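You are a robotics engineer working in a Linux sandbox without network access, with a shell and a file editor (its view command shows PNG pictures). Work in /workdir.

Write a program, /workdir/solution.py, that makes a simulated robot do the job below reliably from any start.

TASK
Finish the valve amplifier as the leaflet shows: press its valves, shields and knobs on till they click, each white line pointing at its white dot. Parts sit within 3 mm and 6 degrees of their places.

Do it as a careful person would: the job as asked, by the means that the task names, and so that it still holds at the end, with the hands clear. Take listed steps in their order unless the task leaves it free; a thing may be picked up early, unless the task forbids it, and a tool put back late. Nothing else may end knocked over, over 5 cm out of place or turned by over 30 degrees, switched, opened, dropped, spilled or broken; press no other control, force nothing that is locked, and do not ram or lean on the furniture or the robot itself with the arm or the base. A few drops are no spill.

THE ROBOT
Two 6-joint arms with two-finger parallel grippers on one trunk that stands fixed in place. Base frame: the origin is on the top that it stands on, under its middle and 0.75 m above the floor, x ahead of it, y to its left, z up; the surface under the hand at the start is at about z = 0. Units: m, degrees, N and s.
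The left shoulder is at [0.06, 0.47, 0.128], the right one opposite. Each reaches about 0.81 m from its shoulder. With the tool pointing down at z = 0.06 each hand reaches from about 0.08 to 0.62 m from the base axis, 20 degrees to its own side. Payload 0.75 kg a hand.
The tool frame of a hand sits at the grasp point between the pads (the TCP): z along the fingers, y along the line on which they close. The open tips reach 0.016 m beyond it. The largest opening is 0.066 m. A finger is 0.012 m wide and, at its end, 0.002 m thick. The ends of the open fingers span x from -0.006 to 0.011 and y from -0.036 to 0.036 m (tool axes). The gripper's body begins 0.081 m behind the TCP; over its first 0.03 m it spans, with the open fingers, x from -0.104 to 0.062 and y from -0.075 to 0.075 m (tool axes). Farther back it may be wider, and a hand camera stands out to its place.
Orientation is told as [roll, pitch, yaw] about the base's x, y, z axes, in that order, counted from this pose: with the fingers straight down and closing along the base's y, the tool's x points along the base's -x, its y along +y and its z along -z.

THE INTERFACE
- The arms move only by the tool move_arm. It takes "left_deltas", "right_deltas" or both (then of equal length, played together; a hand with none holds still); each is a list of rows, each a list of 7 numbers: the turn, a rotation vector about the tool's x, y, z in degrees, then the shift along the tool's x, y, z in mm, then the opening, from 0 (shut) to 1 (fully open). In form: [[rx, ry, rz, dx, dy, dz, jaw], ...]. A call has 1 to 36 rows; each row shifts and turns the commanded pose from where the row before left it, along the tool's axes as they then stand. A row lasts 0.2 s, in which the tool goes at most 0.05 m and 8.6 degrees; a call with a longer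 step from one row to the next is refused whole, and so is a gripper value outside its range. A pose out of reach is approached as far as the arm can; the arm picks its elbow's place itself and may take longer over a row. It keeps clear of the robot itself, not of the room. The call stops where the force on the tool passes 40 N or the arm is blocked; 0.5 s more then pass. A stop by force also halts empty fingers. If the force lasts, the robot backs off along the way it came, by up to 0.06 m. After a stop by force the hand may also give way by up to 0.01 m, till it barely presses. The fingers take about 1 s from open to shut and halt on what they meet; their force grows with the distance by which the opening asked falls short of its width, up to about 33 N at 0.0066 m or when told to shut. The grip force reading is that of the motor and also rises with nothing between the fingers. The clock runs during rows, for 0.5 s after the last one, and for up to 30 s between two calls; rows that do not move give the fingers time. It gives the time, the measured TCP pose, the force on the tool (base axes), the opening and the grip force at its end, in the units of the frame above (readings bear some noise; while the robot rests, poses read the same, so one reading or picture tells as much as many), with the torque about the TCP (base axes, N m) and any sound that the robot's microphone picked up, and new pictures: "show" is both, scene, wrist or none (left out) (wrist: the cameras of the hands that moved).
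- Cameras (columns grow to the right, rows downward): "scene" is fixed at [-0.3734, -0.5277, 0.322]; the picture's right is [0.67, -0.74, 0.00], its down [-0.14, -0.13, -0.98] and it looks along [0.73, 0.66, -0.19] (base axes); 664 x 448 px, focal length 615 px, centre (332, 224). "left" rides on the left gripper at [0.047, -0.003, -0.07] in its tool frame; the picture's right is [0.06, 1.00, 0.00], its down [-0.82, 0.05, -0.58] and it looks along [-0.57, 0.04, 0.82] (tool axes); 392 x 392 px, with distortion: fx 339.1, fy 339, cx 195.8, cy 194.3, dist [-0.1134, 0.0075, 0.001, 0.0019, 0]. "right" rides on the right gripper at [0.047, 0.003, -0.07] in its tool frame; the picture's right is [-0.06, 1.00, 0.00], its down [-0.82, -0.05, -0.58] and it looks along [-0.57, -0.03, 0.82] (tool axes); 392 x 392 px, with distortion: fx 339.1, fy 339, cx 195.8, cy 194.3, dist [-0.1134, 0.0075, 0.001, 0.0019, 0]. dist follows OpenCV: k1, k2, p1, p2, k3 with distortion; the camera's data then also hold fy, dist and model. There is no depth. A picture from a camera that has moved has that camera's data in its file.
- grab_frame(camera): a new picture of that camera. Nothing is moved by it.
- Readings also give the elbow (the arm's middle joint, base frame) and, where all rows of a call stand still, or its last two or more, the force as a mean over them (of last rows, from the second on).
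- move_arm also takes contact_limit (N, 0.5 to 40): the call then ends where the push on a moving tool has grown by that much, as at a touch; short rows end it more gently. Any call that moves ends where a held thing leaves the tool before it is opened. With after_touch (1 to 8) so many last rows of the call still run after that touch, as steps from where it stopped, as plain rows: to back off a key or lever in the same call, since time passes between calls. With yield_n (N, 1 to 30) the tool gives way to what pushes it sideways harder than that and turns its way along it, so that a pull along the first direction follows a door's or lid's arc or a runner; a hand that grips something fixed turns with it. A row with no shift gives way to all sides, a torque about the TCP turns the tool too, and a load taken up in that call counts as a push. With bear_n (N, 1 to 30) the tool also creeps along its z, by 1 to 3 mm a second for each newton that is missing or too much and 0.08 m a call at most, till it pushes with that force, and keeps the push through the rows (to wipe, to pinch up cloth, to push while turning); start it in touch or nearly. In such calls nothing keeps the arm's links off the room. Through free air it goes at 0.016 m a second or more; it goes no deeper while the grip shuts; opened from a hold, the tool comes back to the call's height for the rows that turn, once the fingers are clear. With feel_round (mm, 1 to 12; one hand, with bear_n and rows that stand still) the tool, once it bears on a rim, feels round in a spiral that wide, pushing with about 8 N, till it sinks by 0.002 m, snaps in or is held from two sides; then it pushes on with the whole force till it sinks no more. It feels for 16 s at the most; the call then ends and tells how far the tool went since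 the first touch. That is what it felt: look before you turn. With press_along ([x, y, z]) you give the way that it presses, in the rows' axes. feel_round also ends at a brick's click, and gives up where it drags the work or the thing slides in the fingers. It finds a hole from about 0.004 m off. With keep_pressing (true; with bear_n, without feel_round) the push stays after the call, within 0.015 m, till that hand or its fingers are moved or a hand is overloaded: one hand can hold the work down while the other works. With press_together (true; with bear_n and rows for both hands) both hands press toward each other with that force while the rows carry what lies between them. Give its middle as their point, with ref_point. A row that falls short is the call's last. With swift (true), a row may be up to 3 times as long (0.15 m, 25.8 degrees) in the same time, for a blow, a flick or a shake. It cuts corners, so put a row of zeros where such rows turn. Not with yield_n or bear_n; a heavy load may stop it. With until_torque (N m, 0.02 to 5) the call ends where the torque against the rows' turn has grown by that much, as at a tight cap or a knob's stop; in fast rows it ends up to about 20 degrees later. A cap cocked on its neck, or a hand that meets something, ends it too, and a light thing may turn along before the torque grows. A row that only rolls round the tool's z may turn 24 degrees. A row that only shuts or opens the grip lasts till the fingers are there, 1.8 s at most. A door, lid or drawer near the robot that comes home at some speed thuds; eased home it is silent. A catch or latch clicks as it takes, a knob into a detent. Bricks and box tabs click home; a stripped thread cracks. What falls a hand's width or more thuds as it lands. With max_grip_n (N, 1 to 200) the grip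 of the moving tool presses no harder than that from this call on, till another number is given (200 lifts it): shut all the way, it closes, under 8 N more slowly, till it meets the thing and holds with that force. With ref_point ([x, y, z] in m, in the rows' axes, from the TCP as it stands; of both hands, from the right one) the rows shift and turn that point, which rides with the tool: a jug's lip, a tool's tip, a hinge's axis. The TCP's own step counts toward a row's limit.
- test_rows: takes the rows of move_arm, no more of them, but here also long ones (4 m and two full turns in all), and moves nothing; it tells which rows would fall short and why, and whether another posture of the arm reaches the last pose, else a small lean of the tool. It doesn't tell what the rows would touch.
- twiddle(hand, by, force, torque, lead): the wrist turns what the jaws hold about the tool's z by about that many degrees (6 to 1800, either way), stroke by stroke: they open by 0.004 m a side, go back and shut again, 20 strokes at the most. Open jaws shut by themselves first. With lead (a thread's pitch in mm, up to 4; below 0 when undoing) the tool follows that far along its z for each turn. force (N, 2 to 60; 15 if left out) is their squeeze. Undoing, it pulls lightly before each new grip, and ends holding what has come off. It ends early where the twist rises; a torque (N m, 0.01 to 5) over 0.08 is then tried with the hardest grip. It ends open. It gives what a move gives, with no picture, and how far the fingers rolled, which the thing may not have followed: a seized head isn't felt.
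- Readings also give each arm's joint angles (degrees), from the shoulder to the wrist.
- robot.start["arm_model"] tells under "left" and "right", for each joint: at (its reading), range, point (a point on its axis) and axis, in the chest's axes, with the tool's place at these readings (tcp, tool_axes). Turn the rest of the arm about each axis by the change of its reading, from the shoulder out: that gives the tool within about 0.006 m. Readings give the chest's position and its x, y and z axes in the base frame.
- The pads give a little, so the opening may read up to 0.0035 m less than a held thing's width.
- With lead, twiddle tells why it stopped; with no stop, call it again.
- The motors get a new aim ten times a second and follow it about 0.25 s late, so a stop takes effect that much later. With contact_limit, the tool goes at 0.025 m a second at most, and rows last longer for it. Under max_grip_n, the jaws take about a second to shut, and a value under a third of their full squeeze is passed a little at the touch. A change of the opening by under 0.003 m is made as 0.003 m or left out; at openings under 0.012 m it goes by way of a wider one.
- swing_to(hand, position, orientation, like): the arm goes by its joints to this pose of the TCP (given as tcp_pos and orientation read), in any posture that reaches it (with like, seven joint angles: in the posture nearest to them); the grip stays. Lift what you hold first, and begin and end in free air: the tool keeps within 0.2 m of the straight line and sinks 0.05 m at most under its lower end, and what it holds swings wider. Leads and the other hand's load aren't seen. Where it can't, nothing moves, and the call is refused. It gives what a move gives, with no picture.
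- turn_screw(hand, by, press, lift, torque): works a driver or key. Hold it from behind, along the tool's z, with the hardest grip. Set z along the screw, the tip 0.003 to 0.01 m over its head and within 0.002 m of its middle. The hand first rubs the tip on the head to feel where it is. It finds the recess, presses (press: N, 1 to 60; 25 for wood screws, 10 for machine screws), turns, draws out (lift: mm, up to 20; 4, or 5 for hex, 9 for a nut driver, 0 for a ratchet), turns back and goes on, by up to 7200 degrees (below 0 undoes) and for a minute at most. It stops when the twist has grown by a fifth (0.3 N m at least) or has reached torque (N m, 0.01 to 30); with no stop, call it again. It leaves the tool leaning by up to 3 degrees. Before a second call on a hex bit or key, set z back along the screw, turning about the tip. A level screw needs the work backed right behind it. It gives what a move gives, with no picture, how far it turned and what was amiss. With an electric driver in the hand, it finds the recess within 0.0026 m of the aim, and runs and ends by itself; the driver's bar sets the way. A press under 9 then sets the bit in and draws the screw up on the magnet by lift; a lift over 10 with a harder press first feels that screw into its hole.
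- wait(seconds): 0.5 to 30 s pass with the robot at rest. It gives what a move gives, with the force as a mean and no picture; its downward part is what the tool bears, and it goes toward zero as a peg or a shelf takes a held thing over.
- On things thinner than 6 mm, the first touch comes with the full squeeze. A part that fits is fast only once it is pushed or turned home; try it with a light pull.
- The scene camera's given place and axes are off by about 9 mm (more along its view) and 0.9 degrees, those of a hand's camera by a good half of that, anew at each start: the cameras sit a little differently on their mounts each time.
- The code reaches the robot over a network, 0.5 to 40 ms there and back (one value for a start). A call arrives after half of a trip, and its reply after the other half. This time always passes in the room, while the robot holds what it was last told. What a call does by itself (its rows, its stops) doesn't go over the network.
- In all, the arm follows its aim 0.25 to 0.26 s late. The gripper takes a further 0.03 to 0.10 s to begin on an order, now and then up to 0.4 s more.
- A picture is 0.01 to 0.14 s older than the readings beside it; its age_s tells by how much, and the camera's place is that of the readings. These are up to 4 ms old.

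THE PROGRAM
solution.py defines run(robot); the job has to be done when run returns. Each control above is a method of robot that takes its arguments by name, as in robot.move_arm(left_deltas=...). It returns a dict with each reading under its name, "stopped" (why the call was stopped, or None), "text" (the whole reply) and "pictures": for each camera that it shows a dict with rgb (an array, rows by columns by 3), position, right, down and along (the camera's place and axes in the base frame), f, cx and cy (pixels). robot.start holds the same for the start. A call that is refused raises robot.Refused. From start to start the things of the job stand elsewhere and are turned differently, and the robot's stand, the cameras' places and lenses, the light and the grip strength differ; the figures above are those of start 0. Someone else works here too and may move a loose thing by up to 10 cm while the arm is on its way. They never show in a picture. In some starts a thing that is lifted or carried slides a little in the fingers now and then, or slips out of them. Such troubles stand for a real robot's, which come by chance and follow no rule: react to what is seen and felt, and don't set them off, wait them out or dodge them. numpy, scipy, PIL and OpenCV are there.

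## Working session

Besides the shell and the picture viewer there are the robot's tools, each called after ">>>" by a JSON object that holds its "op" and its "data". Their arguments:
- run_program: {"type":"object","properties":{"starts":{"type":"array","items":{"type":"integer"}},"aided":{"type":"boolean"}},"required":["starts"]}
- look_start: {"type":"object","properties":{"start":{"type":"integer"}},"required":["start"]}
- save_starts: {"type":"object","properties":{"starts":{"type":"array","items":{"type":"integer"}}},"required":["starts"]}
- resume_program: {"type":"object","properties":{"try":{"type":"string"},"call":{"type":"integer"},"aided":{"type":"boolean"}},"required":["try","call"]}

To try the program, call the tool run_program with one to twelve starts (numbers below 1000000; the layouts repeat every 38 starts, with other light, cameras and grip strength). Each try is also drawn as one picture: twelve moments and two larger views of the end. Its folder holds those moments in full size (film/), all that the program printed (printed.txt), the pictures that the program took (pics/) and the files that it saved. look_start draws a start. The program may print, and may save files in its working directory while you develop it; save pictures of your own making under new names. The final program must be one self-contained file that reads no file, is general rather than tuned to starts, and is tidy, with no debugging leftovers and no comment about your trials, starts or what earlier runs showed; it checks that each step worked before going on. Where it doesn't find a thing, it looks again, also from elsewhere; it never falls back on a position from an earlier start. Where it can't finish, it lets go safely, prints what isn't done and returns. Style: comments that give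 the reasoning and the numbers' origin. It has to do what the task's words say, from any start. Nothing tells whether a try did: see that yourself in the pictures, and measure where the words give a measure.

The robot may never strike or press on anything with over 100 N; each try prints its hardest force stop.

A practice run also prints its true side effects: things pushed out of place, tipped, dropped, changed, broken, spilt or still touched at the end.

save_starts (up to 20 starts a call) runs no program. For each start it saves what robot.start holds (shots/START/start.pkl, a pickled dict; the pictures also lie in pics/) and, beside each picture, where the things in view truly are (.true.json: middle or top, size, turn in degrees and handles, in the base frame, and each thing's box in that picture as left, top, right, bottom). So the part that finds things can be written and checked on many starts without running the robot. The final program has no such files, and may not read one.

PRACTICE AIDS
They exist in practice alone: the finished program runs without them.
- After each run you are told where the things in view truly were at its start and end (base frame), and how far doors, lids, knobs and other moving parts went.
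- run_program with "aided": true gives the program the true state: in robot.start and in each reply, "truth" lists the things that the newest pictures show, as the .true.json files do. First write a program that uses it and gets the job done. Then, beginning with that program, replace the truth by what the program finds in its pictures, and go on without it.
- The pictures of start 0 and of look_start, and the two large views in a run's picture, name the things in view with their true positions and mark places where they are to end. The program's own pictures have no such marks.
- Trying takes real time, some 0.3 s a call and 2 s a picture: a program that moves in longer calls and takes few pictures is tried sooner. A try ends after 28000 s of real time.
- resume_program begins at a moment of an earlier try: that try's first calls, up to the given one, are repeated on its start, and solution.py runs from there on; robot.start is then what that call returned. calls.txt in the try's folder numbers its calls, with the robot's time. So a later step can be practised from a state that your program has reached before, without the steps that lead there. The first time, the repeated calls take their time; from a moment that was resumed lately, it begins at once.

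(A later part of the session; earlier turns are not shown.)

>>> {"op": "run_program", "data": {"starts": [100,101,102,103,104,105,106,107,108,109,110,111]}}

```text
start 100: the program ran to its end; ended at 2386 s after 1184 calls; force stops 0; side effects: none; picture: runs/039_start100/film.png
truly, at the start (base frame, m): valve amplifier middle [0.307, 0.037, 0.051], turned -174.0 degrees; short valve middle [0.298, 0.361, 0.015], turned 66.0 degrees; short valve middle [0.262, 0.233, 0.045], turned -90.0 degrees; tall valve middle [0.371, 0.365, 0.015], turned 86.0 degrees; tall valve middle [0.332, 0.234, 0.058], turned -90.0 degrees; valve shield middle [0.345, -0.128, 0.046], turned -90.0 degrees; valve shield middle [0.366, -0.189, 0.026], turned -146.0 degrees; pointer knob middle [0.206, -0.095, 0.013], turned -112.0 degrees; pointer knob middle [0.298, -0.117, 0.017], turned 32.0 degrees; pointer knob middle [0.275, -0.201, 0.017], turned 165.0 degrees; knob board middle [0.295, -0.162, 0.004], turned -90.0 degrees; red plug middle [0.262, -0.291, 0.007], turned 90.0 degrees; valve board middle [0.297, 0.265, 0.012], turned -90.0 degrees; red patch lead middle [0.392, -0.312, 0.003]; red plug middle [0.262, -0.333, 0.007], turned 90.0 degrees; green plug middle [0.262, -0.374, 0.007], turned 90.0 degrees
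truly, at the end (base frame, m): valve amplifier middle [0.306, 0.037, 0.051], turned -174.0 degrees; tall valve middle [0.232, 0.032, 0.099], turned -178.0 degrees; tall valve middle [0.28, 0.037, 0.099], turned -173.0 degrees; valve shield middle [0.331, 0.042, 0.088], turned 112.0 degrees; valve shield middle [0.381, 0.047, 0.088], turned -138.0 degrees; pointer knob middle [0.238, 0.091, 0.061], turned -174.0 degrees; pointer knob middle [0.3, 0.097, 0.061], turned -171.0 degrees; pointer knob middle [0.362, 0.104, 0.061], turned -174.0 degrees; synthesizer tune knob middle [0.358, -0.496, 0.064], turned to 135.0 degrees (shut 0.0, open 270.0); synthesizer speed knob middle [0.358, -0.552, 0.064], turned to 135.0 degrees (shut 0.0, open 270.0); synthesizer decay knob middle [0.358, -0.608, 0.064], turned to 135.0 degrees (shut 0.0, open 270.0); patch synthesizer middle [0.302, -0.58, 0.029], turned -90.0 degrees; orange t-shirt middle [0.383, 0.518, 0.033], its own corners (two of the hem, then the upper outer ends) [[0.464, 0.524, 0.002], [0.393, 0.511, 0.001], [0.331, 0.614, 0.001], [0.438, 0.458, 0.001]], the middle of its top edge [0.303, 0.531, 0.009], 17% lying open; green plug middle [0.262, -0.416, 0.007], turned 90.0 degrees; green plug middle [0.262, -0.374, 0.007], turned 90.0 degrees; synthesizer level knob middle [0.358, -0.664, 0.064], turned to 135.0 degrees (shut 0.0, open 270.0)
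truly, parts that move: synthesizer tune knob turns from 0 (shut) to 270 (open) degrees: 135 at the start, 135 to 135 on the way, 135 at the end; synthesizer speed knob turns from 0 (shut) to 270 (open) degrees: 135 at the start, 135 to 135 on the way, 135 at the end; synthesizer decay knob turns from 0 (shut) to 270 (open) degrees: 135 at the start, 135 to 135 on the way, 135 at the end; synthesizer level knob turns from 0 (shut) to 270 (open) degrees: 135 at the start, 135 to 135 on the way, 135 at the end
Setback: a knob has slid so that it can't be brought to its place.
Setback: the hand met something on its way down.
Setback: a knob has slid so that it can't be brought to its place.

start 101: the program ran to its end; ended at 1363 s after 690 calls; force stops 0; side effects: none; picture: runs/039_start101/film.png
truly, at the start (base frame, m): valve amplifier middle [0.312, 0.071, 0.051], turned 1.0 degrees; short valve middle [0.261, 0.277, 0.045], turned -89.0 degrees; short valve middle [0.262, 0.215, 0.045], turned -89.0 degrees; tall valve middle [0.331, 0.278, 0.058], turned -89.0 degrees; tall valve middle [0.332, 0.216, 0.058], turned -89.0 degrees; valve shield middle [0.428, -0.122, 0.019], turned -5.0 degrees; valve shield middle [0.388, -0.246, 0.018], turned -63.0 degrees; pointer knob middle [0.223, -0.13, 0.017], turned 148.0 degrees; pointer knob middle [0.312, -0.124, 0.017], turned 8.0 degrees; pointer knob middle [0.234, -0.201, 0.017], turned -96.0 degrees; valve board middle [0.296, 0.246, 0.012], turned -89.0 degrees; knob board middle [0.293, -0.167, 0.004], turned -96.0 degrees; amplifier leaflet middle [0.58, 0.087, 0.133], turned -90.0 degrees; red plug middle [0.262, -0.291, 0.007], turned 90.0 degrees; red patch lead middle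 [0.392, -0.312, 0.003]; red plug middle [0.262, -0.333, 0.007], turned 90.0 degrees
truly, at the end (base frame, m): valve amplifier middle [0.312, 0.071, 0.051], turned 1.0 degrees; short valve middle [0.287, 0.068, 0.086], turned -1.0 degrees; short valve middle [0.237, 0.068, 0.086], turned 0.0 degrees; tall valve middle [0.387, 0.069, 0.099], turned -1.0 degrees; tall valve middle [0.338, 0.069, 0.099], turned 0.0 degrees; valve shield middle [0.287, 0.068, 0.088], turned 72.0 degrees; valve shield middle [0.237, 0.068, 0.088], turned -114.0 degrees; pointer knob middle [0.375, 0.011, 0.061], turned 1.0 degrees; pointer knob middle [0.313, 0.011, 0.061], turned 0.0 degrees; pointer knob middle [0.251, 0.01, 0.061], turned 1.0 degrees; synthesizer tune knob middle [0.358, -0.496, 0.064], turned to 135.0 degrees (shut 0.0, open 270.0); synthesizer speed knob middle [0.358, -0.552, 0.064], turned to 135.0 degrees (shut 0.0, open 270.0); synthesizer decay knob middle [0.358, -0.608, 0.064], turned to 135.0 degrees (shut 0.0, open 270.0); patch synthesizer middle [0.302, -0.58, 0.029], turned -90.0 degrees; orange t-shirt middle [0.384, 0.519, 0.034], its own corners (two of the hem, then the upper outer ends) [[0.464, 0.523, 0.001], [0.393, 0.511, 0.001], [0.331, 0.614, 0.001], [0.438, 0.458, 0.001]], the middle of its top edge [0.304, 0.531, 0.01], 17% lying open; green plug middle [0.262, -0.416, 0.007], turned 90.0 degrees
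truly, parts that move: synthesizer tune knob turns from 0 (shut) to 270 (open) degrees: 135 at the start, 135 to 135 on the way, 135 at the end; synthesizer speed knob turns from 0 (shut) to 270 (open) degrees: 135 at the start, 135 to 135 on the way, 135 at the end; synthesizer decay knob turns from 0 (shut) to 270 (open) degrees: 135 at the start, 135 to 135 on the way, 135 at the end

start 102: the program ran to its end; ended at 1631 s after 829 calls; force stops 0; side effects: none; picture: runs/039_start102/film.png
truly, at the start (base frame, m): valve amplifier middle [0.32, 0.02, 0.051], turned -92.0 degrees; short valve middle [0.257, 0.326, 0.015], turned 173.0 degrees; short valve middle [0.263, 0.186, 0.045], turned -86.0 degrees; tall valve middle [0.329, 0.253, 0.058], turned -86.0 degrees; tall valve middle [0.333, 0.192, 0.058], turned -86.0 degrees; valve shield middle [0.453, -0.153, 0.019], turned -179.0 degrees; valve shield middle [0.353, -0.253, 0.027], turned 117.0 degrees; pointer knob middle [0.245, -0.172, 0.017], turned -89.0 degrees; pointer knob middle [0.289, -0.211, 0.017], turned -89.0 degrees; pointer knob middle [0.266, -0.26, 0.017], turned 60.0 degrees; knob board middle [0.301, -0.211, 0.004], turned -89.0 degrees; valve board middle [0.296, 0.22, 0.012], turned -86.0 degrees; amplifier leaflet middle [0.579, 0.01, 0.133], turned -79.0 degrees; red patch lead middle [0.391, -0.362, 0.003]; orange t-shirt middle [0.385, 0.469, 0.034], its own corners (two of the hem, then the upper outer ends) [[0.464, 0.473, 0.001], [0.394, 0.461, 0.001], [0.331, 0.564, 0.001], [0.438, 0.407, 0.001]], the middle of its top edge [0.304, 0.481, 0.01], 17% lying open
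truly, at the end (base frame, m): valve amplifier middle [0.32, 0.02, 0.051], turned -92.0 degrees; short valve middle [0.318, 0.045, 0.086], turned -91.0 degrees; short valve middle [0.32, 0.095, 0.086], turned -90.0 degrees; tall valve middle [0.317, -0.006, 0.099], turned -91.0 degrees; tall valve middle [0.315, -0.055, 0.099], turned -91.0 degrees; valve shield middle [0.318, 0.045, 0.088], turned 80.0 degrees; valve shield middle [0.32, 0.095, 0.088], turned -50.0 degrees; pointer knob middle [0.258, -0.041, 0.061], turned -92.0 degrees; pointer knob middle [0.261, 0.083, 0.061], turned -91.0 degrees; pointer knob middle [0.26, 0.021, 0.061], turned -92.0 degrees; synthesizer tune knob middle [0.358, -0.546, 0.064], turned to 135.0 degrees (shut 0.0, open 270.0); synthesizer speed knob middle [0.358, -0.602, 0.064], turned to 135.0 degrees (shut 0.0, open 270.0); orange t-shirt middle [0.383, 0.469, 0.032], its own corners (two of the hem, then the upper outer ends) [[0.464, 0.473, 0.002], [0.394, 0.461, 0.001], [0.331, 0.564, 0.001], [0.438, 0.407, 0.001]], the middle of its top edge [0.304, 0.48, 0.009], 18% lying open; green plug middle [0.262, -0.466, 0.007], turned 90.0 degrees; green plug middle [0.262, -0.424, 0.007], turned 90.0 degrees; red plug middle [0.262, -0.383, 0.007], turned 90.0 degrees
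truly, parts that move: synthesizer tune knob turns from 0 (shut) to 270 (open) degrees: 135 at the start, 135 to 135 on the way, 135 at the end; synthesizer speed knob turns from 0 (shut) to 270 (open) degrees: 135 at the start, 135 to 135 on the way, 135 at the end
Setback: a knob has tipped in the fingers.

start 103: the program ran to its end; ended at 2429 s after 1196 calls; force stops 0; side effects: none; picture: runs/039_start103/film.png
truly, at the start (base frame, m): valve amplifier middle [0.305, -0.05, 0.051], turned -90.0 degrees; short valve middle [0.153, 0.218, 0.015], turned 8.0 degrees; short valve middle [0.268, 0.086, 0.015], turned -91.0 degrees; tall valve middle [0.412, 0.245, 0.015], turned 101.0 degrees; tall valve middle [0.505, 0.138, 0.015], turned 5.0 degrees; valve shield middle [0.328, -0.24, 0.027], turned 162.0 degrees; valve shield middle [0.345, -0.334, 0.026], turned -102.0 degrees; pointer knob middle [0.274, -0.232, 0.017], turned 161.0 degrees; pointer knob middle [0.22, -0.317, 0.017], turned 5.0 degrees; knob board middle [0.292, -0.26, 0.004], turned -93.0 degrees; red patch lead middle [0.392, -0.412, 0.003]; red plug middle [0.262, -0.391, 0.007], turned 90.0 degrees; valve board middle [0.295, 0.165, 0.012], turned -90.0 degrees; red plug middle [0.262, -0.433, 0.007], turned 90.0 degrees; amplifier leaflet middle [0.548, -0.136, 0.133], turned -88.0 degrees; green plug middle [0.262, -0.474, 0.007], turned 90.0 degrees
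truly, at the end (base frame, m): valve amplifier middle [0.305, -0.05, 0.051], turned -90.0 degrees; tall valve middle [0.303, -0.076, 0.099], turned -90.0 degrees; tall valve middle [0.303, -0.125, 0.099], turned -89.0 degrees; valve shield middle [0.303, -0.025, 0.088], turned 178.0 degrees; valve shield middle [0.303, 0.025, 0.088], turned 91.0 degrees; pointer knob middle [0.245, -0.05, 0.061], turned -90.0 degrees; pointer knob middle [0.245, -0.112, 0.061], turned -91.0 degrees; pointer knob middle [0.245, 0.012, 0.061], turned -90.0 degrees; synthesizer tune knob middle [0.358, -0.596, 0.064], turned to 135.0 degrees (shut 0.0, open 270.0); green plug middle [0.262, -0.474, 0.007], turned 90.0 degrees; orange t-shirt middle [0.384, 0.419, 0.034], its own corners (two of the hem, then the upper outer ends) [[0.464, 0.423, 0.001], [0.393, 0.411, 0.001], [0.331, 0.514, 0.001], [0.438, 0.358, 0.001]], the middle of its top edge [0.304, 0.431, 0.01], 17% lying open; red plug middle [0.262, -0.433, 0.007], turned 90.0 degrees; green plug middle [0.262, -0.516, 0.007], turned 90.0 degrees; red plug middle [0.262, -0.391, 0.007], turned 90.0 degrees; synthesizer speed knob middle [0.358, -0.652, 0.064], turned to 135.0 degrees (shut 0.0, open 270.0); green patch lead middle [0.392, -0.494, 0.003]
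truly, parts that move: synthesizer tune knob turns from 0 (shut) to 270 (open) degrees: 135 at the start, 135 to 135 on the way, 135 at the end; synthesizer speed knob turns from 0 (shut) to 270 (open) degrees: 135 at the start, 135 to 135 on the way, 135 at the end; synthesizer decay knob turns from 0 (shut) to 270 (open) degrees: 135 at the start, 135 to 135 on the way, 135 at the end
Setback: a knob is not where it was.

start 104: the program ran to its end; ended at 2318 s after 1138 calls; force stops 0; side effects: none; picture: runs/039_start104/film.png
truly, at the start (base frame, m): valve amplifier middle [0.305, 0.05, 0.051], turned -90.0 degrees; short valve middle [0.26, 0.296, 0.045], turned -90.0 degrees; short valve middle [0.195, 0.238, 0.015], turned -173.0 degrees; tall valve middle [0.33, 0.296, 0.058], turned -90.0 degrees; tall valve middle [0.323, 0.185, 0.015], turned 87.0 degrees; valve shield middle [0.367, -0.127, 0.026], turned -119.0 degrees; valve shield middle [0.358, -0.209, 0.026], turned -61.0 degrees; pointer knob middle [0.242, -0.12, 0.017], turned 172.0 degrees; pointer knob middle [0.294, -0.072, 0.011], turned -172.0 degrees; pointer knob middle [0.275, -0.176, 0.017], turned -173.0 degrees; knob board middle [0.308, -0.162, 0.004], turned -77.0 degrees; valve board middle [0.295, 0.265, 0.012], turned -90.0 degrees; amplifier leaflet middle [0.553, 0.064, 0.133], turned -93.0 degrees; red plug middle [0.262, -0.291, 0.007], turned 90.0 degrees; red patch lead middle [0.392, -0.312, 0.003]; red plug middle [0.262, -0.333, 0.007], turned 90.0 degrees
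truly, at the end (base frame, m): valve amplifier middle [0.305, 0.05, 0.051], turned -90.0 degrees; short valve middle [0.303, 0.125, 0.086], turned -89.0 degrees; short valve middle [0.303, 0.075, 0.086], turned -90.0 degrees; tall valve middle [0.303, 0.024, 0.099], turned -89.0 degrees; tall valve middle [0.303, -0.025, 0.099], turned -88.0 degrees; valve shield middle [0.303, 0.075, 0.088], turned -153.0 degrees; valve shield middle [0.303, 0.125, 0.088], turned -13.0 degrees; pointer knob middle [0.245, 0.112, 0.061], turned -89.0 degrees; pointer knob middle [0.245, -0.012, 0.061], turned -90.0 degrees; pointer knob middle [0.245, 0.05, 0.061], turned -90.0 degrees; synthesizer tune knob middle [0.358, -0.496, 0.064], turned to 135.0 degrees (shut 0.0, open 270.0); synthesizer speed knob middle [0.358, -0.552, 0.064], turned to 135.0 degrees (shut 0.0, open 270.0); synthesizer decay knob middle [0.358, -0.608, 0.064], turned to 135.0 degrees (shut 0.0, open 270.0); patch synthesizer middle [0.302, -0.58, 0.029], turned -90.0 degrees; orange t-shirt middle [0.384, 0.518, 0.033], its own corners (two of the hem, then the upper outer ends) [[0.464, 0.523, 0.001], [0.393, 0.511, 0.001], [0.331, 0.614, 0.001], [0.438, 0.458, 0.001]], the middle of its top edge [0.304, 0.53, 0.009], 17% lying open; green plug middle [0.262, -0.416, 0.007], turned 90.0 degrees
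truly, parts that move: synthesizer speed knob turns from 0 (shut) to 270 (open) degrees: 135 at the start, 135 to 135 on the way, 135 at the end; synthesizer tune knob turns from 0 (shut) to 270 (open) degrees: 135 at the start, 135 to 135 on the way, 135 at the end; synthesizer decay knob turns from 0 (shut) to 270 (open) degrees: 135 at the start, 135 to 135 on the way, 135 at the end
Setback: a knob is not where it was.

start 105: the program ran to its end; ended at 2268 s after 1113 calls; force stops 0; side effects: none; picture: runs/039_start105/film.png
truly, at the start (base frame, m): valve amplifier middle [0.305, 0.05, 0.051], turned -90.0 degrees; short valve middle [0.271, 0.187, 0.038], turned -87.0 degrees; tall valve middle [0.33, 0.296, 0.058], turned -90.0 degrees; tall valve middle [0.368, 0.176, 0.015], turned -89.0 degrees; valve shield middle [0.374, -0.136, 0.026], turned 98.0 degrees; valve shield middle [0.317, -0.208, 0.026], turned 169.0 degrees; pointer knob middle [0.216, -0.091, 0.009], turned -1.0 degrees; pointer knob middle [0.288, -0.154, 0.017], turned -106.0 degrees; pointer knob middle [0.232, -0.193, 0.017], turned -104.0 degrees; valve board middle [0.295, 0.265, 0.012], turned -90.0 degrees; knob board middle [0.295, -0.167, 0.004], turned -104.0 degrees; amplifier leaflet middle [0.581, 0.139, 0.133], turned -98.0 degrees; red plug middle [0.262, -0.291, 0.007], turned 90.0 degrees; red plug middle [0.262, -0.333, 0.007], turned 90.0 degrees; red patch lead middle [0.392, -0.312, 0.003]; green plug middle [0.262, -0.374, 0.007], turned 90.0 degrees
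truly, at the end (base frame, m): valve amplifier middle [0.305, 0.05, 0.051], turned -90.0 degrees; short valve middle [0.303, 0.075, 0.086], turned -89.0 degrees; short valve middle [0.303, 0.125, 0.086], turned -89.0 degrees; tall valve middle [0.303, 0.024, 0.099], turned -90.0 degrees; tall valve middle [0.303, -0.025, 0.099], turned -91.0 degrees; valve shield middle [0.303, 0.075, 0.088], turned -27.0 degrees; valve shield middle [0.303, 0.125, 0.088], turned 151.0 degrees; pointer knob middle [0.245, -0.012, 0.061], turned -91.0 degrees; pointer knob middle [0.245, 0.05, 0.061], turned -90.0 degrees; pointer knob middle [0.245, 0.112, 0.061], turned -90.0 degrees; synthesizer tune knob middle [0.358, -0.496, 0.064], turned to 135.0 degrees (shut 0.0, open 270.0); synthesizer speed knob middle [0.358, -0.552, 0.064], turned to 135.0 degrees (shut 0.0, open 270.0); synthesizer decay knob middle [0.358, -0.608, 0.064], turned to 135.0 degrees (shut 0.0, open 270.0); patch synthesizer middle [0.302, -0.58, 0.029], turned -90.0 degrees; green plug middle [0.262, -0.416, 0.007], turned 90.0 degrees; green plug middle [0.262, -0.374, 0.007], turned 90.0 degrees
truly, parts that move: synthesizer tune knob turns from 0 (shut) to 270 (open) degrees: 135 at the start, 135 to 135 on the way, 135 at the end; synthesizer speed knob turns from 0 (shut) to 270 (open) degrees: 135 at the start, 135 to 135 on the way, 135 at the end; synthesizer decay knob turns from 0 (shut) to 270 (open) degrees: 135 at the start, 135 to 135 on the way, 135 at the end
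Setback: a knob has slid so that it can't be brought to its place.

start 106: the program ran to its end; ended at 1860 s after 965 calls; force stops 0; side effects: none; picture: runs/039_start106/film.png
truly, at the start (base frame, m): valve amplifier middle [0.351, 0.06, 0.051], turned 92.0 degrees; short valve middle [0.19, 0.397, 0.015], turned -74.0 degrees; short valve middle [0.177, 0.231, 0.015], turned -172.0 degrees; tall valve middle [0.33, 0.296, 0.058], turned -90.0 degrees; tall valve middle [0.33, 0.234, 0.058], turned -90.0 degrees; valve shield middle [0.368, -0.108, 0.026], turned 148.0 degrees; valve shield middle [0.343, -0.204, 0.046], turned -97.0 degrees; pointer knob middle [0.238, -0.158, 0.017], turned 176.0 degrees; pointer knob middle [0.314, -0.081, 0.011], turned -177.0 degrees; pointer knob middle [0.238, -0.198, 0.017], turned -97.0 degrees; knob board middle [0.298, -0.165, 0.004], turned -97.0 degrees; valve board middle [0.295, 0.265, 0.012], turned -90.0 degrees; red plug middle [0.262, -0.291, 0.007], turned 90.0 degrees; red patch lead middle [0.391, -0.312, 0.003]; amplifier leaflet middle [0.58, 0.135, 0.133], turned -95.0 degrees; red plug middle [0.262, -0.333, 0.007], turned 90.0 degrees
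truly, at the end (base frame, m): valve amplifier middle [0.351, 0.06, 0.051], turned 92.0 degrees; short valve middle [0.355, -0.015, 0.086], turned 92.0 degrees; tall valve middle [0.352, 0.086, 0.099], turned 92.0 degrees; tall valve middle [0.351, 0.135, 0.099], turned 93.0 degrees; valve shield middle [0.355, -0.015, 0.088], turned -12.0 degrees; valve shield middle [0.354, 0.035, 0.088], turned -7.0 degrees; pointer knob middle [0.411, 0.062, 0.061], turned 92.0 degrees; pointer knob middle [0.409, 0.124, 0.061], turned 92.0 degrees; pointer knob middle [0.413, 0.0, 0.061], turned 92.0 degrees; synthesizer tune knob middle [0.358, -0.496, 0.064], turned to 135.0 degrees (shut 0.0, open 270.0); synthesizer speed knob middle [0.358, -0.552, 0.064], turned to 135.0 degrees (shut 0.0, open 270.0); synthesizer decay knob middle [0.358, -0.608, 0.064], turned to 135.0 degrees (shut 0.0, open 270.0); patch synthesizer middle [0.302, -0.58, 0.029], turned -90.0 degrees; green plug middle [0.262, -0.416, 0.007], turned 90.0 degrees; orange t-shirt middle [0.382, 0.519, 0.032], its own corners (two of the hem, then the upper outer ends) [[0.464, 0.523, 0.002], [0.393, 0.511, 0.001], [0.331, 0.614, 0.001], [0.438, 0.457, 0.001]], the middle of its top edge [0.303, 0.53, 0.008], 18% lying open; green plug middle [0.262, -0.374, 0.007], turned 90.0 degrees
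truly, parts that move: synthesizer tune knob turns from 0 (shut) to 270 (open) degrees: 135 at the start, 135 to 135 on the way, 135 at the end; synthesizer speed knob turns from 0 (shut) to 270 (open) degrees: 135 at the start, 135 to 135 on the way, 135 at the end; synthesizer decay knob turns from 0 (shut) to 270 (open) degrees: 135 at the start, 135 to 135 on the way, 135 at the end

start 107: the program ran to its end; ended at 1910 s after 903 calls; force stops 0; side effects: none; picture: runs/039_start107/film.png
truly, at the start (base frame, m): valve amplifier middle [0.301, 0.107, 0.051], turned -16.0 degrees; short valve middle [0.266, 0.421, 0.015], turned -4.0 degrees; short valve middle [0.262, 0.284, 0.045], turned -90.0 degrees; tall valve middle [0.333, 0.345, 0.058], turned -90.0 degrees; tall valve middle [0.332, 0.283, 0.058], turned -90.0 degrees; valve shield middle [0.361, -0.074, 0.026], turned -137.0 degrees; valve shield middle [0.308, -0.15, 0.026], turned 110.0 degrees; pointer knob middle [0.254, -0.065, 0.017], turned 109.0 degrees; pointer knob middle [0.289, -0.126, 0.017], turned -85.0 degrees; pointer knob middle [0.235, -0.157, 0.017], turned -80.0 degrees; knob board middle [0.301, -0.125, 0.004], turned -85.0 degrees; valve board middle [0.298, 0.314, 0.012], turned -90.0 degrees; amplifier leaflet middle [0.554, 0.052, 0.133], turned -91.0 degrees; red plug middle [0.262, -0.241, 0.007], turned 90.0 degrees; red plug middle [0.262, -0.283, 0.007], turned 90.0 degrees; red patch lead middle [0.391, -0.262, 0.003]
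truly, at the end (base frame, m): valve amplifier middle [0.301, 0.107, 0.051], turned -16.0 degrees; short valve middle [0.277, 0.112, 0.086], turned -15.0 degrees; short valve middle [0.229, 0.125, 0.086], turned -15.0 degrees; tall valve middle [0.326, 0.098, 0.099], turned -16.0 degrees; tall valve middle [0.373, 0.085, 0.099], turned -16.0 degrees; valve shield middle [0.229, 0.125, 0.088], turned 86.0 degrees; valve shield middle [0.277, 0.112, 0.088], turned 2.0 degrees; pointer knob middle [0.345, 0.033, 0.061], turned -16.0 degrees; pointer knob middle [0.226, 0.066, 0.061], turned -16.0 degrees; pointer knob middle [0.285, 0.049, 0.061], turned -16.0 degrees; synthesizer tune knob middle [0.358, -0.446, 0.064], turned to 135.0 degrees (shut 0.0, open 270.0); synthesizer speed knob middle [0.358, -0.502, 0.064], turned to 135.0 degrees (shut 0.0, open 270.0); synthesizer decay knob middle [0.358, -0.558, 0.064], turned to 135.0 degrees (shut 0.0, open 270.0); patch synthesizer middle [0.302, -0.53, 0.029], turned -90.0 degrees; synthesizer level knob middle [0.358, -0.614, 0.064], turned to 135.0 degrees (shut 0.0, open 270.0); orange t-shirt middle [0.383, 0.568, 0.033], its own corners (two of the hem, then the upper outer ends) [[0.464, 0.573, 0.001], [0.394, 0.561, 0.001], [0.331, 0.664, 0.001], [0.438, 0.507, 0.001]], the middle of its top edge [0.304, 0.581, 0.009], 17% lying open
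truly, parts that move: synthesizer tune knob turns from 0 (shut) to 270 (open) degrees: 135 at the start, 135 to 135 on the way, 135 at the end; synthesizer speed knob turns from 0 (shut) to 270 (open) degrees: 135 at the start, 135 to 135 on the way, 135 at the end; synthesizer decay knob turns from 0 (shut) to 270 (open) degrees: 135 at the start, 135 to 135 on the way, 135 at the end; synthesizer level knob turns from 0 (shut) to 270 (open) degrees: 135 at the start, 135 to 135 on the way, 135 at the end
Setback: a short valve is not where it was.

start 108: the program ran to its end; ended at 1958 s after 952 calls; force stops 0; side effects: none; picture: runs/039_start108/film.png
truly, at the start (base frame, m): valve amplifier middle [0.32, 0.076, 0.051], turned -87.0 degrees; short valve middle [0.263, 0.32, 0.045], turned -87.0 degrees; short valve middle [0.105, 0.203, 0.015], turned -177.0 degrees; tall valve middle [0.352, 0.429, 0.015], turned -92.0 degrees; tall valve middle [0.336, 0.261, 0.058], turned -87.0 degrees; valve shield middle [0.331, -0.109, 0.027], turned -103.0 degrees; valve shield middle [0.35, -0.192, 0.046], turned -91.0 degrees; pointer knob middle [0.265, -0.102, 0.017], turned 147.0 degrees; pointer knob middle [0.289, -0.157, 0.017], turned -91.0 degrees; pointer knob middle [0.236, -0.206, 0.017], turned -144.0 degrees; knob board middle [0.301, -0.157, 0.004], turned -91.0 degrees; valve board middle [0.299, 0.291, 0.012], turned -87.0 degrees; amplifier leaflet middle [0.566, 0.07, 0.133], turned -86.0 degrees; red plug middle [0.262, -0.291, 0.007], turned 90.0 degrees; red patch lead middle [0.391, -0.312, 0.003]; red plug middle [0.262, -0.333, 0.007], turned 90.0 degrees
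truly, at the end (base frame, m): valve amplifier middle [0.32, 0.076, 0.051], turned -87.0 degrees; short valve middle [0.314, 0.151, 0.086], turned -87.0 degrees; short valve middle [0.317, 0.101, 0.086], turned -86.0 degrees; tall valve middle [0.321, 0.001, 0.099], turned -88.0 degrees; tall valve middle [0.319, 0.05, 0.099], turned -87.0 degrees; valve shield middle [0.314, 0.151, 0.088], turned 40.0 degrees; valve shield middle [0.317, 0.101, 0.088], turned -173.0 degrees; pointer knob middle [0.263, 0.011, 0.061], turned -88.0 degrees; pointer knob middle [0.257, 0.135, 0.061], turned -86.0 degrees; pointer knob middle [0.26, 0.073, 0.061], turned -87.0 degrees; synthesizer tune knob middle [0.358, -0.496, 0.064], turned to 135.0 degrees (shut 0.0, open 270.0); synthesizer speed knob middle [0.358, -0.552, 0.064], turned to 135.0 degrees (shut 0.0, open 270.0); synthesizer decay knob middle [0.358, -0.608, 0.064], turned to 135.0 degrees (shut 0.0, open 270.0); patch synthesizer middle [0.302, -0.58, 0.029], turned -90.0 degrees; green plug middle [0.262, -0.416, 0.007], turned 90.0 degrees; orange t-shirt middle [0.405, 0.494, 0.028], its own corners (two of the hem, then the upper outer ends) [[0.464, 0.524, 0.001], [0.399, 0.505, 0.001], [0.307, 0.578, 0.003], [0.438, 0.458, 0.001]], the middle of its top edge [0.305, 0.516, 0.009], 18% lying open
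truly, parts that move: synthesizer tune knob turns from 0 (shut) to 270 (open) degrees: 135 at the start, 135 to 135 on the way, 135 at the end; synthesizer speed knob turns from 0 (shut) to 270 (open) degrees: 135 at the start, 135 to 135 on the way, 135 at the end; synthesizer decay knob turns from 0 (shut) to 270 (open) degrees: 135 at the start, 135 to 135 on the way, 135 at the end
Setback: a knob is not where it was.

start 109: the program ran to its end; ended at 1933 s after 925 calls; force stops 0; side effects: none; picture: runs/039_start109/film.png
truly, at the start (base frame, m): valve amplifier middle [0.299, 0.068, 0.051], turned -91.0 degrees; short valve middle [0.26, 0.296, 0.045], turned -90.0 degrees; short valve middle [0.205, 0.265, 0.02], turned -172.0 degrees; tall valve middle [0.33, 0.296, 0.058], turned -90.0 degrees; tall valve middle [0.33, 0.234, 0.058], turned -90.0 degrees; valve shield middle [0.316, -0.119, 0.026], turned 162.0 degrees; valve shield middle [0.333, -0.201, 0.026], turned 152.0 degrees; pointer knob middle [0.217, -0.088, 0.009], turned -42.0 degrees; pointer knob middle [0.262, -0.186, 0.017], turned -93.0 degrees; pointer knob middle [0.213, -0.222, 0.017], turned -77.0 degrees; knob board middle [0.258, -0.171, 0.004], turned -77.0 degrees; red plug middle [0.262, -0.291, 0.007], turned 90.0 degrees; valve board middle [0.295, 0.265, 0.012], turned -90.0 degrees; red patch lead middle [0.391, -0.312, 0.003]; amplifier leaflet middle [0.574, 0.146, 0.133], turned -87.0 degrees; green patch lead middle [0.391, -0.395, 0.003]
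truly, at the end (base frame, m): valve amplifier middle [0.299, 0.068, 0.051], turned -91.0 degrees; short valve middle [0.298, 0.143, 0.086], turned -91.0 degrees; short valve middle [0.297, 0.093, 0.086], turned -91.0 degrees; tall valve middle [0.296, -0.007, 0.099], turned -92.0 degrees; tall valve middle [0.297, 0.042, 0.099], turned -91.0 degrees; valve shield middle [0.298, 0.143, 0.088], turned 76.0 degrees; valve shield middle [0.297, 0.093, 0.088], turned -54.0 degrees; pointer knob middle [0.24, 0.13, 0.061], turned -91.0 degrees; pointer knob middle [0.239, 0.068, 0.061], turned -90.0 degrees; pointer knob middle [0.239, 0.006, 0.061], turned -91.0 degrees; synthesizer tune knob middle [0.358, -0.496, 0.064], turned to 135.0 degrees (shut 0.0, open 270.0); synthesizer speed knob middle [0.358, -0.552, 0.064], turned to 135.0 degrees (shut 0.0, open 270.0); synthesizer decay knob middle [0.358, -0.608, 0.064], turned to 135.0 degrees (shut 0.0, open 270.0); patch synthesizer middle [0.302, -0.58, 0.029], turned -90.0 degrees; orange t-shirt middle [0.384, 0.518, 0.032], its own corners (two of the hem, then the upper outer ends) [[0.464, 0.523, 0.001], [0.394, 0.511, 0.001], [0.331, 0.614, 0.001], [0.438, 0.457, 0.001]], the middle of its top edge [0.304, 0.53, 0.009], 17% lying open; green plug middle [0.262, -0.416, 0.007], turned 90.0 degrees
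truly, parts that move: synthesizer tune knob turns from 0 (shut) to 270 (open) degrees: 135 at the start, 135 to 135 on the way, 135 at the end; synthesizer speed knob turns from 0 (shut) to 270 (open) degrees: 135 at the start, 135 to 135 on the way, 135 at the end; synthesizer decay knob turns from 0 (shut) to 270 (open) degrees: 135 at the start, 135 to 135 on the way, 135 at the end
Setback: a short valve is not where it was.

start 110: the program ran to its end; ended at 1530 s after 759 calls; force stops 0; side effects: none; picture: runs/039_start110/film.png
truly, at the start (base frame, m): valve amplifier middle [0.307, 0.074, 0.051], turned -10.0 degrees; short valve middle [0.26, 0.296, 0.045], turned -90.0 degrees; short valve middle [0.26, 0.234, 0.045], turned -90.0 degrees; tall valve middle [0.431, 0.329, 0.015], turned -169.0 degrees; tall valve middle [0.33, 0.234, 0.058], turned -90.0 degrees; valve shield middle [0.325, -0.119, 0.046], turned -93.0 degrees; valve shield middle [0.291, -0.206, 0.027], turned 121.0 degrees; pointer knob middle [0.221, -0.107, 0.017], turned -93.0 degrees; pointer knob middle [0.273, -0.098, 0.017], turned -92.0 degrees; pointer knob middle [0.217, -0.187, 0.017], turned -93.0 degrees; valve board middle [0.295, 0.265, 0.012], turned -90.0 degrees; knob board middle [0.274, -0.15, 0.004], turned -93.0 degrees; amplifier leaflet middle [0.592, -0.039, 0.133], turned -83.0 degrees; orange t-shirt middle [0.384, 0.519, 0.034], its own corners (two of the hem, then the upper outer ends) [[0.464, 0.523, 0.001], [0.393, 0.511, 0.001], [0.331, 0.614, 0.001], [0.438, 0.458, 0.001]], the middle of its top edge [0.304, 0.531, 0.01], 17% lying open; red plug middle [0.262, -0.291, 0.007], turned 90.0 degrees; red patch lead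 middle [0.392, -0.312, 0.003]
truly, at the end (base frame, m): valve amplifier middle [0.307, 0.074, 0.051], turned -10.0 degrees; short valve middle [0.283, 0.076, 0.086], turned -9.0 degrees; tall valve middle [0.381, 0.059, 0.099], turned -9.0 degrees; tall valve middle [0.332, 0.067, 0.099], turned -9.0 degrees; valve shield middle [0.282, 0.076, 0.088], turned -71.0 degrees; valve shield middle [0.233, 0.084, 0.088], turned 124.0 degrees; pointer knob middle [0.236, 0.025, 0.061], turned -10.0 degrees; pointer knob middle [0.358, 0.004, 0.061], turned -11.0 degrees; pointer knob middle [0.297, 0.014, 0.061], turned -10.0 degrees; synthesizer tune knob middle [0.358, -0.496, 0.064], turned to 135.0 degrees (shut 0.0, open 270.0); synthesizer speed knob middle [0.358, -0.552, 0.064], turned to 135.0 degrees (shut 0.0, open 270.0); synthesizer decay knob middle [0.358, -0.608, 0.064], turned to 135.0 degrees (shut 0.0, open 270.0); patch synthesizer middle [0.302, -0.58, 0.029], turned -90.0 degrees; orange t-shirt middle [0.379, 0.521, 0.031], its own corners (two of the hem, then the upper outer ends) [[0.464, 0.524, 0.002], [0.393, 0.511, 0.001], [0.331, 0.614, 0.001], [0.438, 0.457, 0.001]], the middle of its top edge [0.302, 0.531, 0.009], 18% lying open; green plug middle [0.262, -0.416, 0.007], turned 90.0 degrees; green plug middle [0.262, -0.374, 0.007], turned 90.0 degrees
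truly, parts that move: synthesizer tune knob turns from 0 (shut) to 270 (open) degrees: 135 at the start, 135 to 135 on the way, 135 at the end; synthesizer speed knob turns from 0 (shut) to 270 (open) degrees: 135 at the start, 135 to 135 on the way, 135 at the end; synthesizer decay knob turns from 0 (shut) to 270 (open) degrees: 135 at the start, 135 to 135 on the way, 135 at the end
Setback: a fitted part has popped out.

start 111: the program ran to its end; ended at 2180 s after 1093 calls; force stops 0; side effects: none; picture: runs/039_start111/film.png
truly, at the start (base frame, m): valve amplifier middle [0.305, 0.05, 0.051], turned -90.0 degrees; short valve middle [0.26, 0.296, 0.045], turned -90.0 degrees; short valve middle [0.22, 0.182, 0.015], turned -91.0 degrees; tall valve middle [0.33, 0.296, 0.058], turned -90.0 degrees; tall valve middle [0.33, 0.234, 0.058], turned -90.0 degrees; valve shield middle [0.324, -0.108, 0.026], turned -163.0 degrees; valve shield middle [0.367, -0.221, 0.026], turned -178.0 degrees; pointer knob middle [0.248, -0.158, 0.017], turned 103.0 degrees; pointer knob middle [0.29, -0.163, 0.017], turned -94.0 degrees; pointer knob middle [0.257, -0.203, 0.017], turned 142.0 degrees; valve board middle [0.295, 0.265, 0.012], turned -90.0 degrees; knob board middle [0.302, -0.164, 0.004], turned -94.0 degrees; amplifier leaflet middle [0.544, 0.143, 0.133], turned -82.0 degrees; red plug middle [0.262, -0.291, 0.007], turned 90.0 degrees; red patch lead middle [0.392, -0.312, 0.003]; red plug middle [0.262, -0.333, 0.007], turned 90.0 degrees
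truly, at the end (base frame, m): valve amplifier middle [0.305, 0.05, 0.051], turned -90.0 degrees; short valve middle [0.303, 0.125, 0.086], turned -90.0 degrees; short valve middle [0.303, 0.075, 0.086], turned -89.0 degrees; tall valve middle [0.303, -0.025, 0.099], turned -89.0 degrees; tall valve middle [0.303, 0.024, 0.099], turned -89.0 degrees; valve shield middle [0.303, 0.125, 0.088], turned 134.0 degrees; valve shield middle [0.303, 0.075, 0.088], turned -180.0 degrees; pointer knob middle [0.245, -0.012, 0.061], turned -90.0 degrees; pointer knob middle [0.245, 0.112, 0.061], turned -92.0 degrees; pointer knob middle [0.245, 0.05, 0.061], turned -90.0 degrees; synthesizer tune knob middle [0.358, -0.496, 0.064], turned to 135.0 degrees (shut 0.0, open 270.0); synthesizer speed knob middle [0.358, -0.552, 0.064], turned to 135.0 degrees (shut 0.0, open 270.0); synthesizer decay knob middle [0.358, -0.608, 0.064], turned to 135.0 degrees (shut 0.0, open 270.0); orange t-shirt middle [0.384, 0.519, 0.034], its own corners (two of the hem, then the upper outer ends) [[0.464, 0.523, 0.001], [0.393, 0.511, 0.001], [0.331, 0.614, 0.001], [0.438, 0.458, 0.001]], the middle of its top edge [0.304, 0.531, 0.01], 17% lying open; patch synthesizer middle [0.302, -0.58, 0.029], turned -90.0 degrees; green plug middle [0.262, -0.416, 0.007], turned 90.0 degrees
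truly, parts that move: synthesizer tune knob turns from 0 (shut) to 270 (open) degrees: 135 at the start, 135 to 135 on the way, 135 at the end; synthesizer speed knob turns from 0 (shut) to 270 (open) degrees: 135 at the start, 135 to 135 on the way, 135 at the end; synthesizer decay knob turns from 0 (shut) to 270 (open) degrees: 135 at the start, 135 to 135 on the way, 135 at the end
Setback: a knob has slid so that it can't be brought to its place.
```

```bash
cd /workdir; ls runs/039_start110; ls runs/039_start110/film; ls runs/039_start110/pics | tail -5; head -c 1500 runs/039_start110/calls.txt; grep -n -i "snap\|pop\|thud" runs/039_start110/calls.txt | cut -c1-200
```

```text
calls.txt
film
film.png
pics
printed.txt
solution.py
00_0s.png
01_49s.png
02_111s.png
03_158s.png
04_224s.png
05_368s.png
06_529s.png
07_807s.png
08_945s.png
09_1105s.png
10_1363s.png
11_1530s.png
813_right.png
815_right.json
815_right.png
817_right.json
817_right.png
1 0.7 s swing_to
2 1.5 s swing_to
3 3.8 s move_arm
4 8.0 s move_arm
5 11.5 s move_arm
6 12.2 s move_arm
7 14.4 s move_arm
8 15.2 s move_arm
9 16.9 s move_arm
10 24.6 s move_arm
11 30.7 s move_arm
12 32.7 s move_arm
13 33.4 s move_arm
14 41.5 s move_arm
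15 49.2 s move_arm
16 51.1 s move_arm
17 51.8 s move_arm
18 59.8 s move_arm
19 67.5 s move_arm
20 69.3 s move_arm
21 70.0 s move_arm
22 74.5 s move_arm
23 75.2 s move_arm
24 81.8 s move_arm
25 82.5 s move_arm
26 86.9 s move_arm
27 87.7 s move_arm
28 89.6 s move_arm
29 94.8 s move_arm
30 95.5 s move_arm
31 100.1 s move_arm
32 100.8 s move_arm
33 102.8 s move_arm
34 110.5 s move_arm
35 112.8 s move_arm
36 114.2 s move_arm
37 118.1 s move_arm
38 119.8 s move_arm
39 120.6 s move_arm
40 126.1 s move_arm
41 133.9 s move_arm
42 141.6 s move_arm
43 144.7 s move_arm
44 145.4 s move_arm
45 149.3 s move_arm
46 150.0 s move_arm
47 158.4 s move_arm
48 163.5 s move_arm
49 164.2 s move_arm
50 167.8 s move_arm
51 168.6 s move_arm
52 175.5 s move_arm
53 176.2 s move_arm
54 178.7 s move_arm
55 179.4 s move_arm
56 186.4 s move_arm
57 188.2 s move_arm
58 188.9 s move_arm
59 192.7 s move_arm
60 193.4 s move_arm
61 195.9 s move_arm
62 196.6 s move_arm
63 199.0 s move_arm
64 199.7 s move_arm
65 203.2 s move_arm
66 204.0 s move_arm
67 208.9 s move_arm
68 209.7 s move_arm
69 212.4 s move_arm
70 213.2 s move_arm
71 215.9 s move_arm
72 216.7 s move_arm
73 219.2 s move_arm
74 219.9 s move_arm
75 223.6 s move_arm
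76 224.3 s move_arm
77 227.1 s move_arm
78 
```

View /workdir/runs/039_start108/film.png

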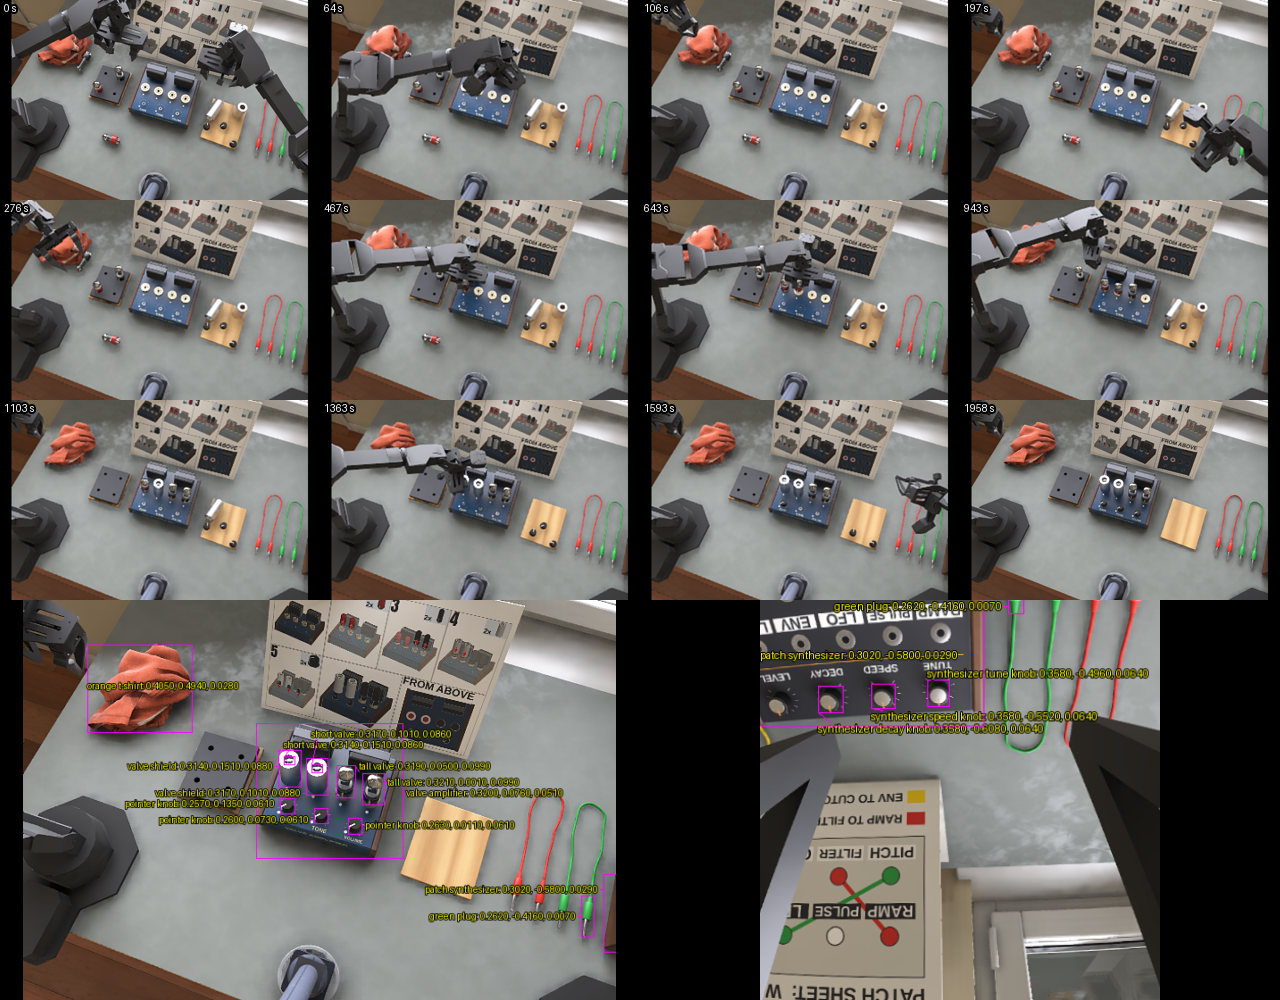

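```bash
cd /workdir && ls runs/039_start108/pics | wc -l; ls runs/039_start108/pics | head -20; cat runs/039_start108/pics/$(ls runs/039_start108/pics | grep json | sed -n 40p); echo; awk '$2>640 && $2<950' runs/039_start108/calls.txt | wc -l; awk '$2>640 && $2<950' runs/039_start108/calls.txt | sed -n '1p;$p'
```

```text
468
000_left.json
000_left.png
000_right.json
000_right.png
000_scene.json
000_scene.png
007_left.json
007_left.png
010_left.json
010_left.png
014_left.json
014_left.png
022_left.json
022_left.png
028_left.json
028_left.png
031_left.json
031_left.png
034_left.json
034_left.png
{"position": [0.2399, -0.4296, 0.2592], "right": [-0.5546, -0.7355, -0.3892], "down": [-0.8194, 0.4015, 0.4091], "along": [-0.1446, 0.5457, -0.8253], "f": 339.1, "cx": 195.8, "cy": 194.3, "fy": 339.0, "dist": [-0.1134, 0.0075, 0.001, 0.0019, 0], "model": "radial", "age_s": 0.103}
155
269 642.1 s move_arm
423 945.0 s move_arm
```

```bash
cd /workdir && cat > mp.py <<'EOF'
# montage of a run's own pictures: mp.py run start first last [cols] [scale] [step]
import sys,glob,os,cv2,numpy as np,json
run,st,a,b=sys.argv[1:5];cols=int(sys.argv[5]) if len(sys.argv)>5 else 6;sc=float(sys.argv[6]) if len(sys.argv)>6 else .6;step=int(sys.argv[7]) if len(sys.argv)>7 else 1
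F=sorted(glob.glob(f'runs/{run}_start{st}/pics/*.png'),key=lambda f:int(os.path.basename(f).split('_')[0]))
F=[f for f in F if int(a)<=int(os.path.basename(f).split('_')[0])<=int(b) and 'scene' not in f][::step]
T=[]
for f in F:
    im=cv2.resize(cv2.imread(f),None,fx=sc,fy=sc,interpolation=cv2.INTER_AREA);cv2.putText(im,os.path.basename(f)[:-4],(2,12),0,.45,(0,255,255),1);T.append(im)
while len(T)%cols:T.append(T[0]*0)
cv2.imwrite('v/a.png',np.vstack([np.hstack(T[i:i+cols]) for i in range(0,len(T),cols)]));print(len(F))
EOF
python3 mp.py 039 108 320 440 7 0.55
```

```text
25
```

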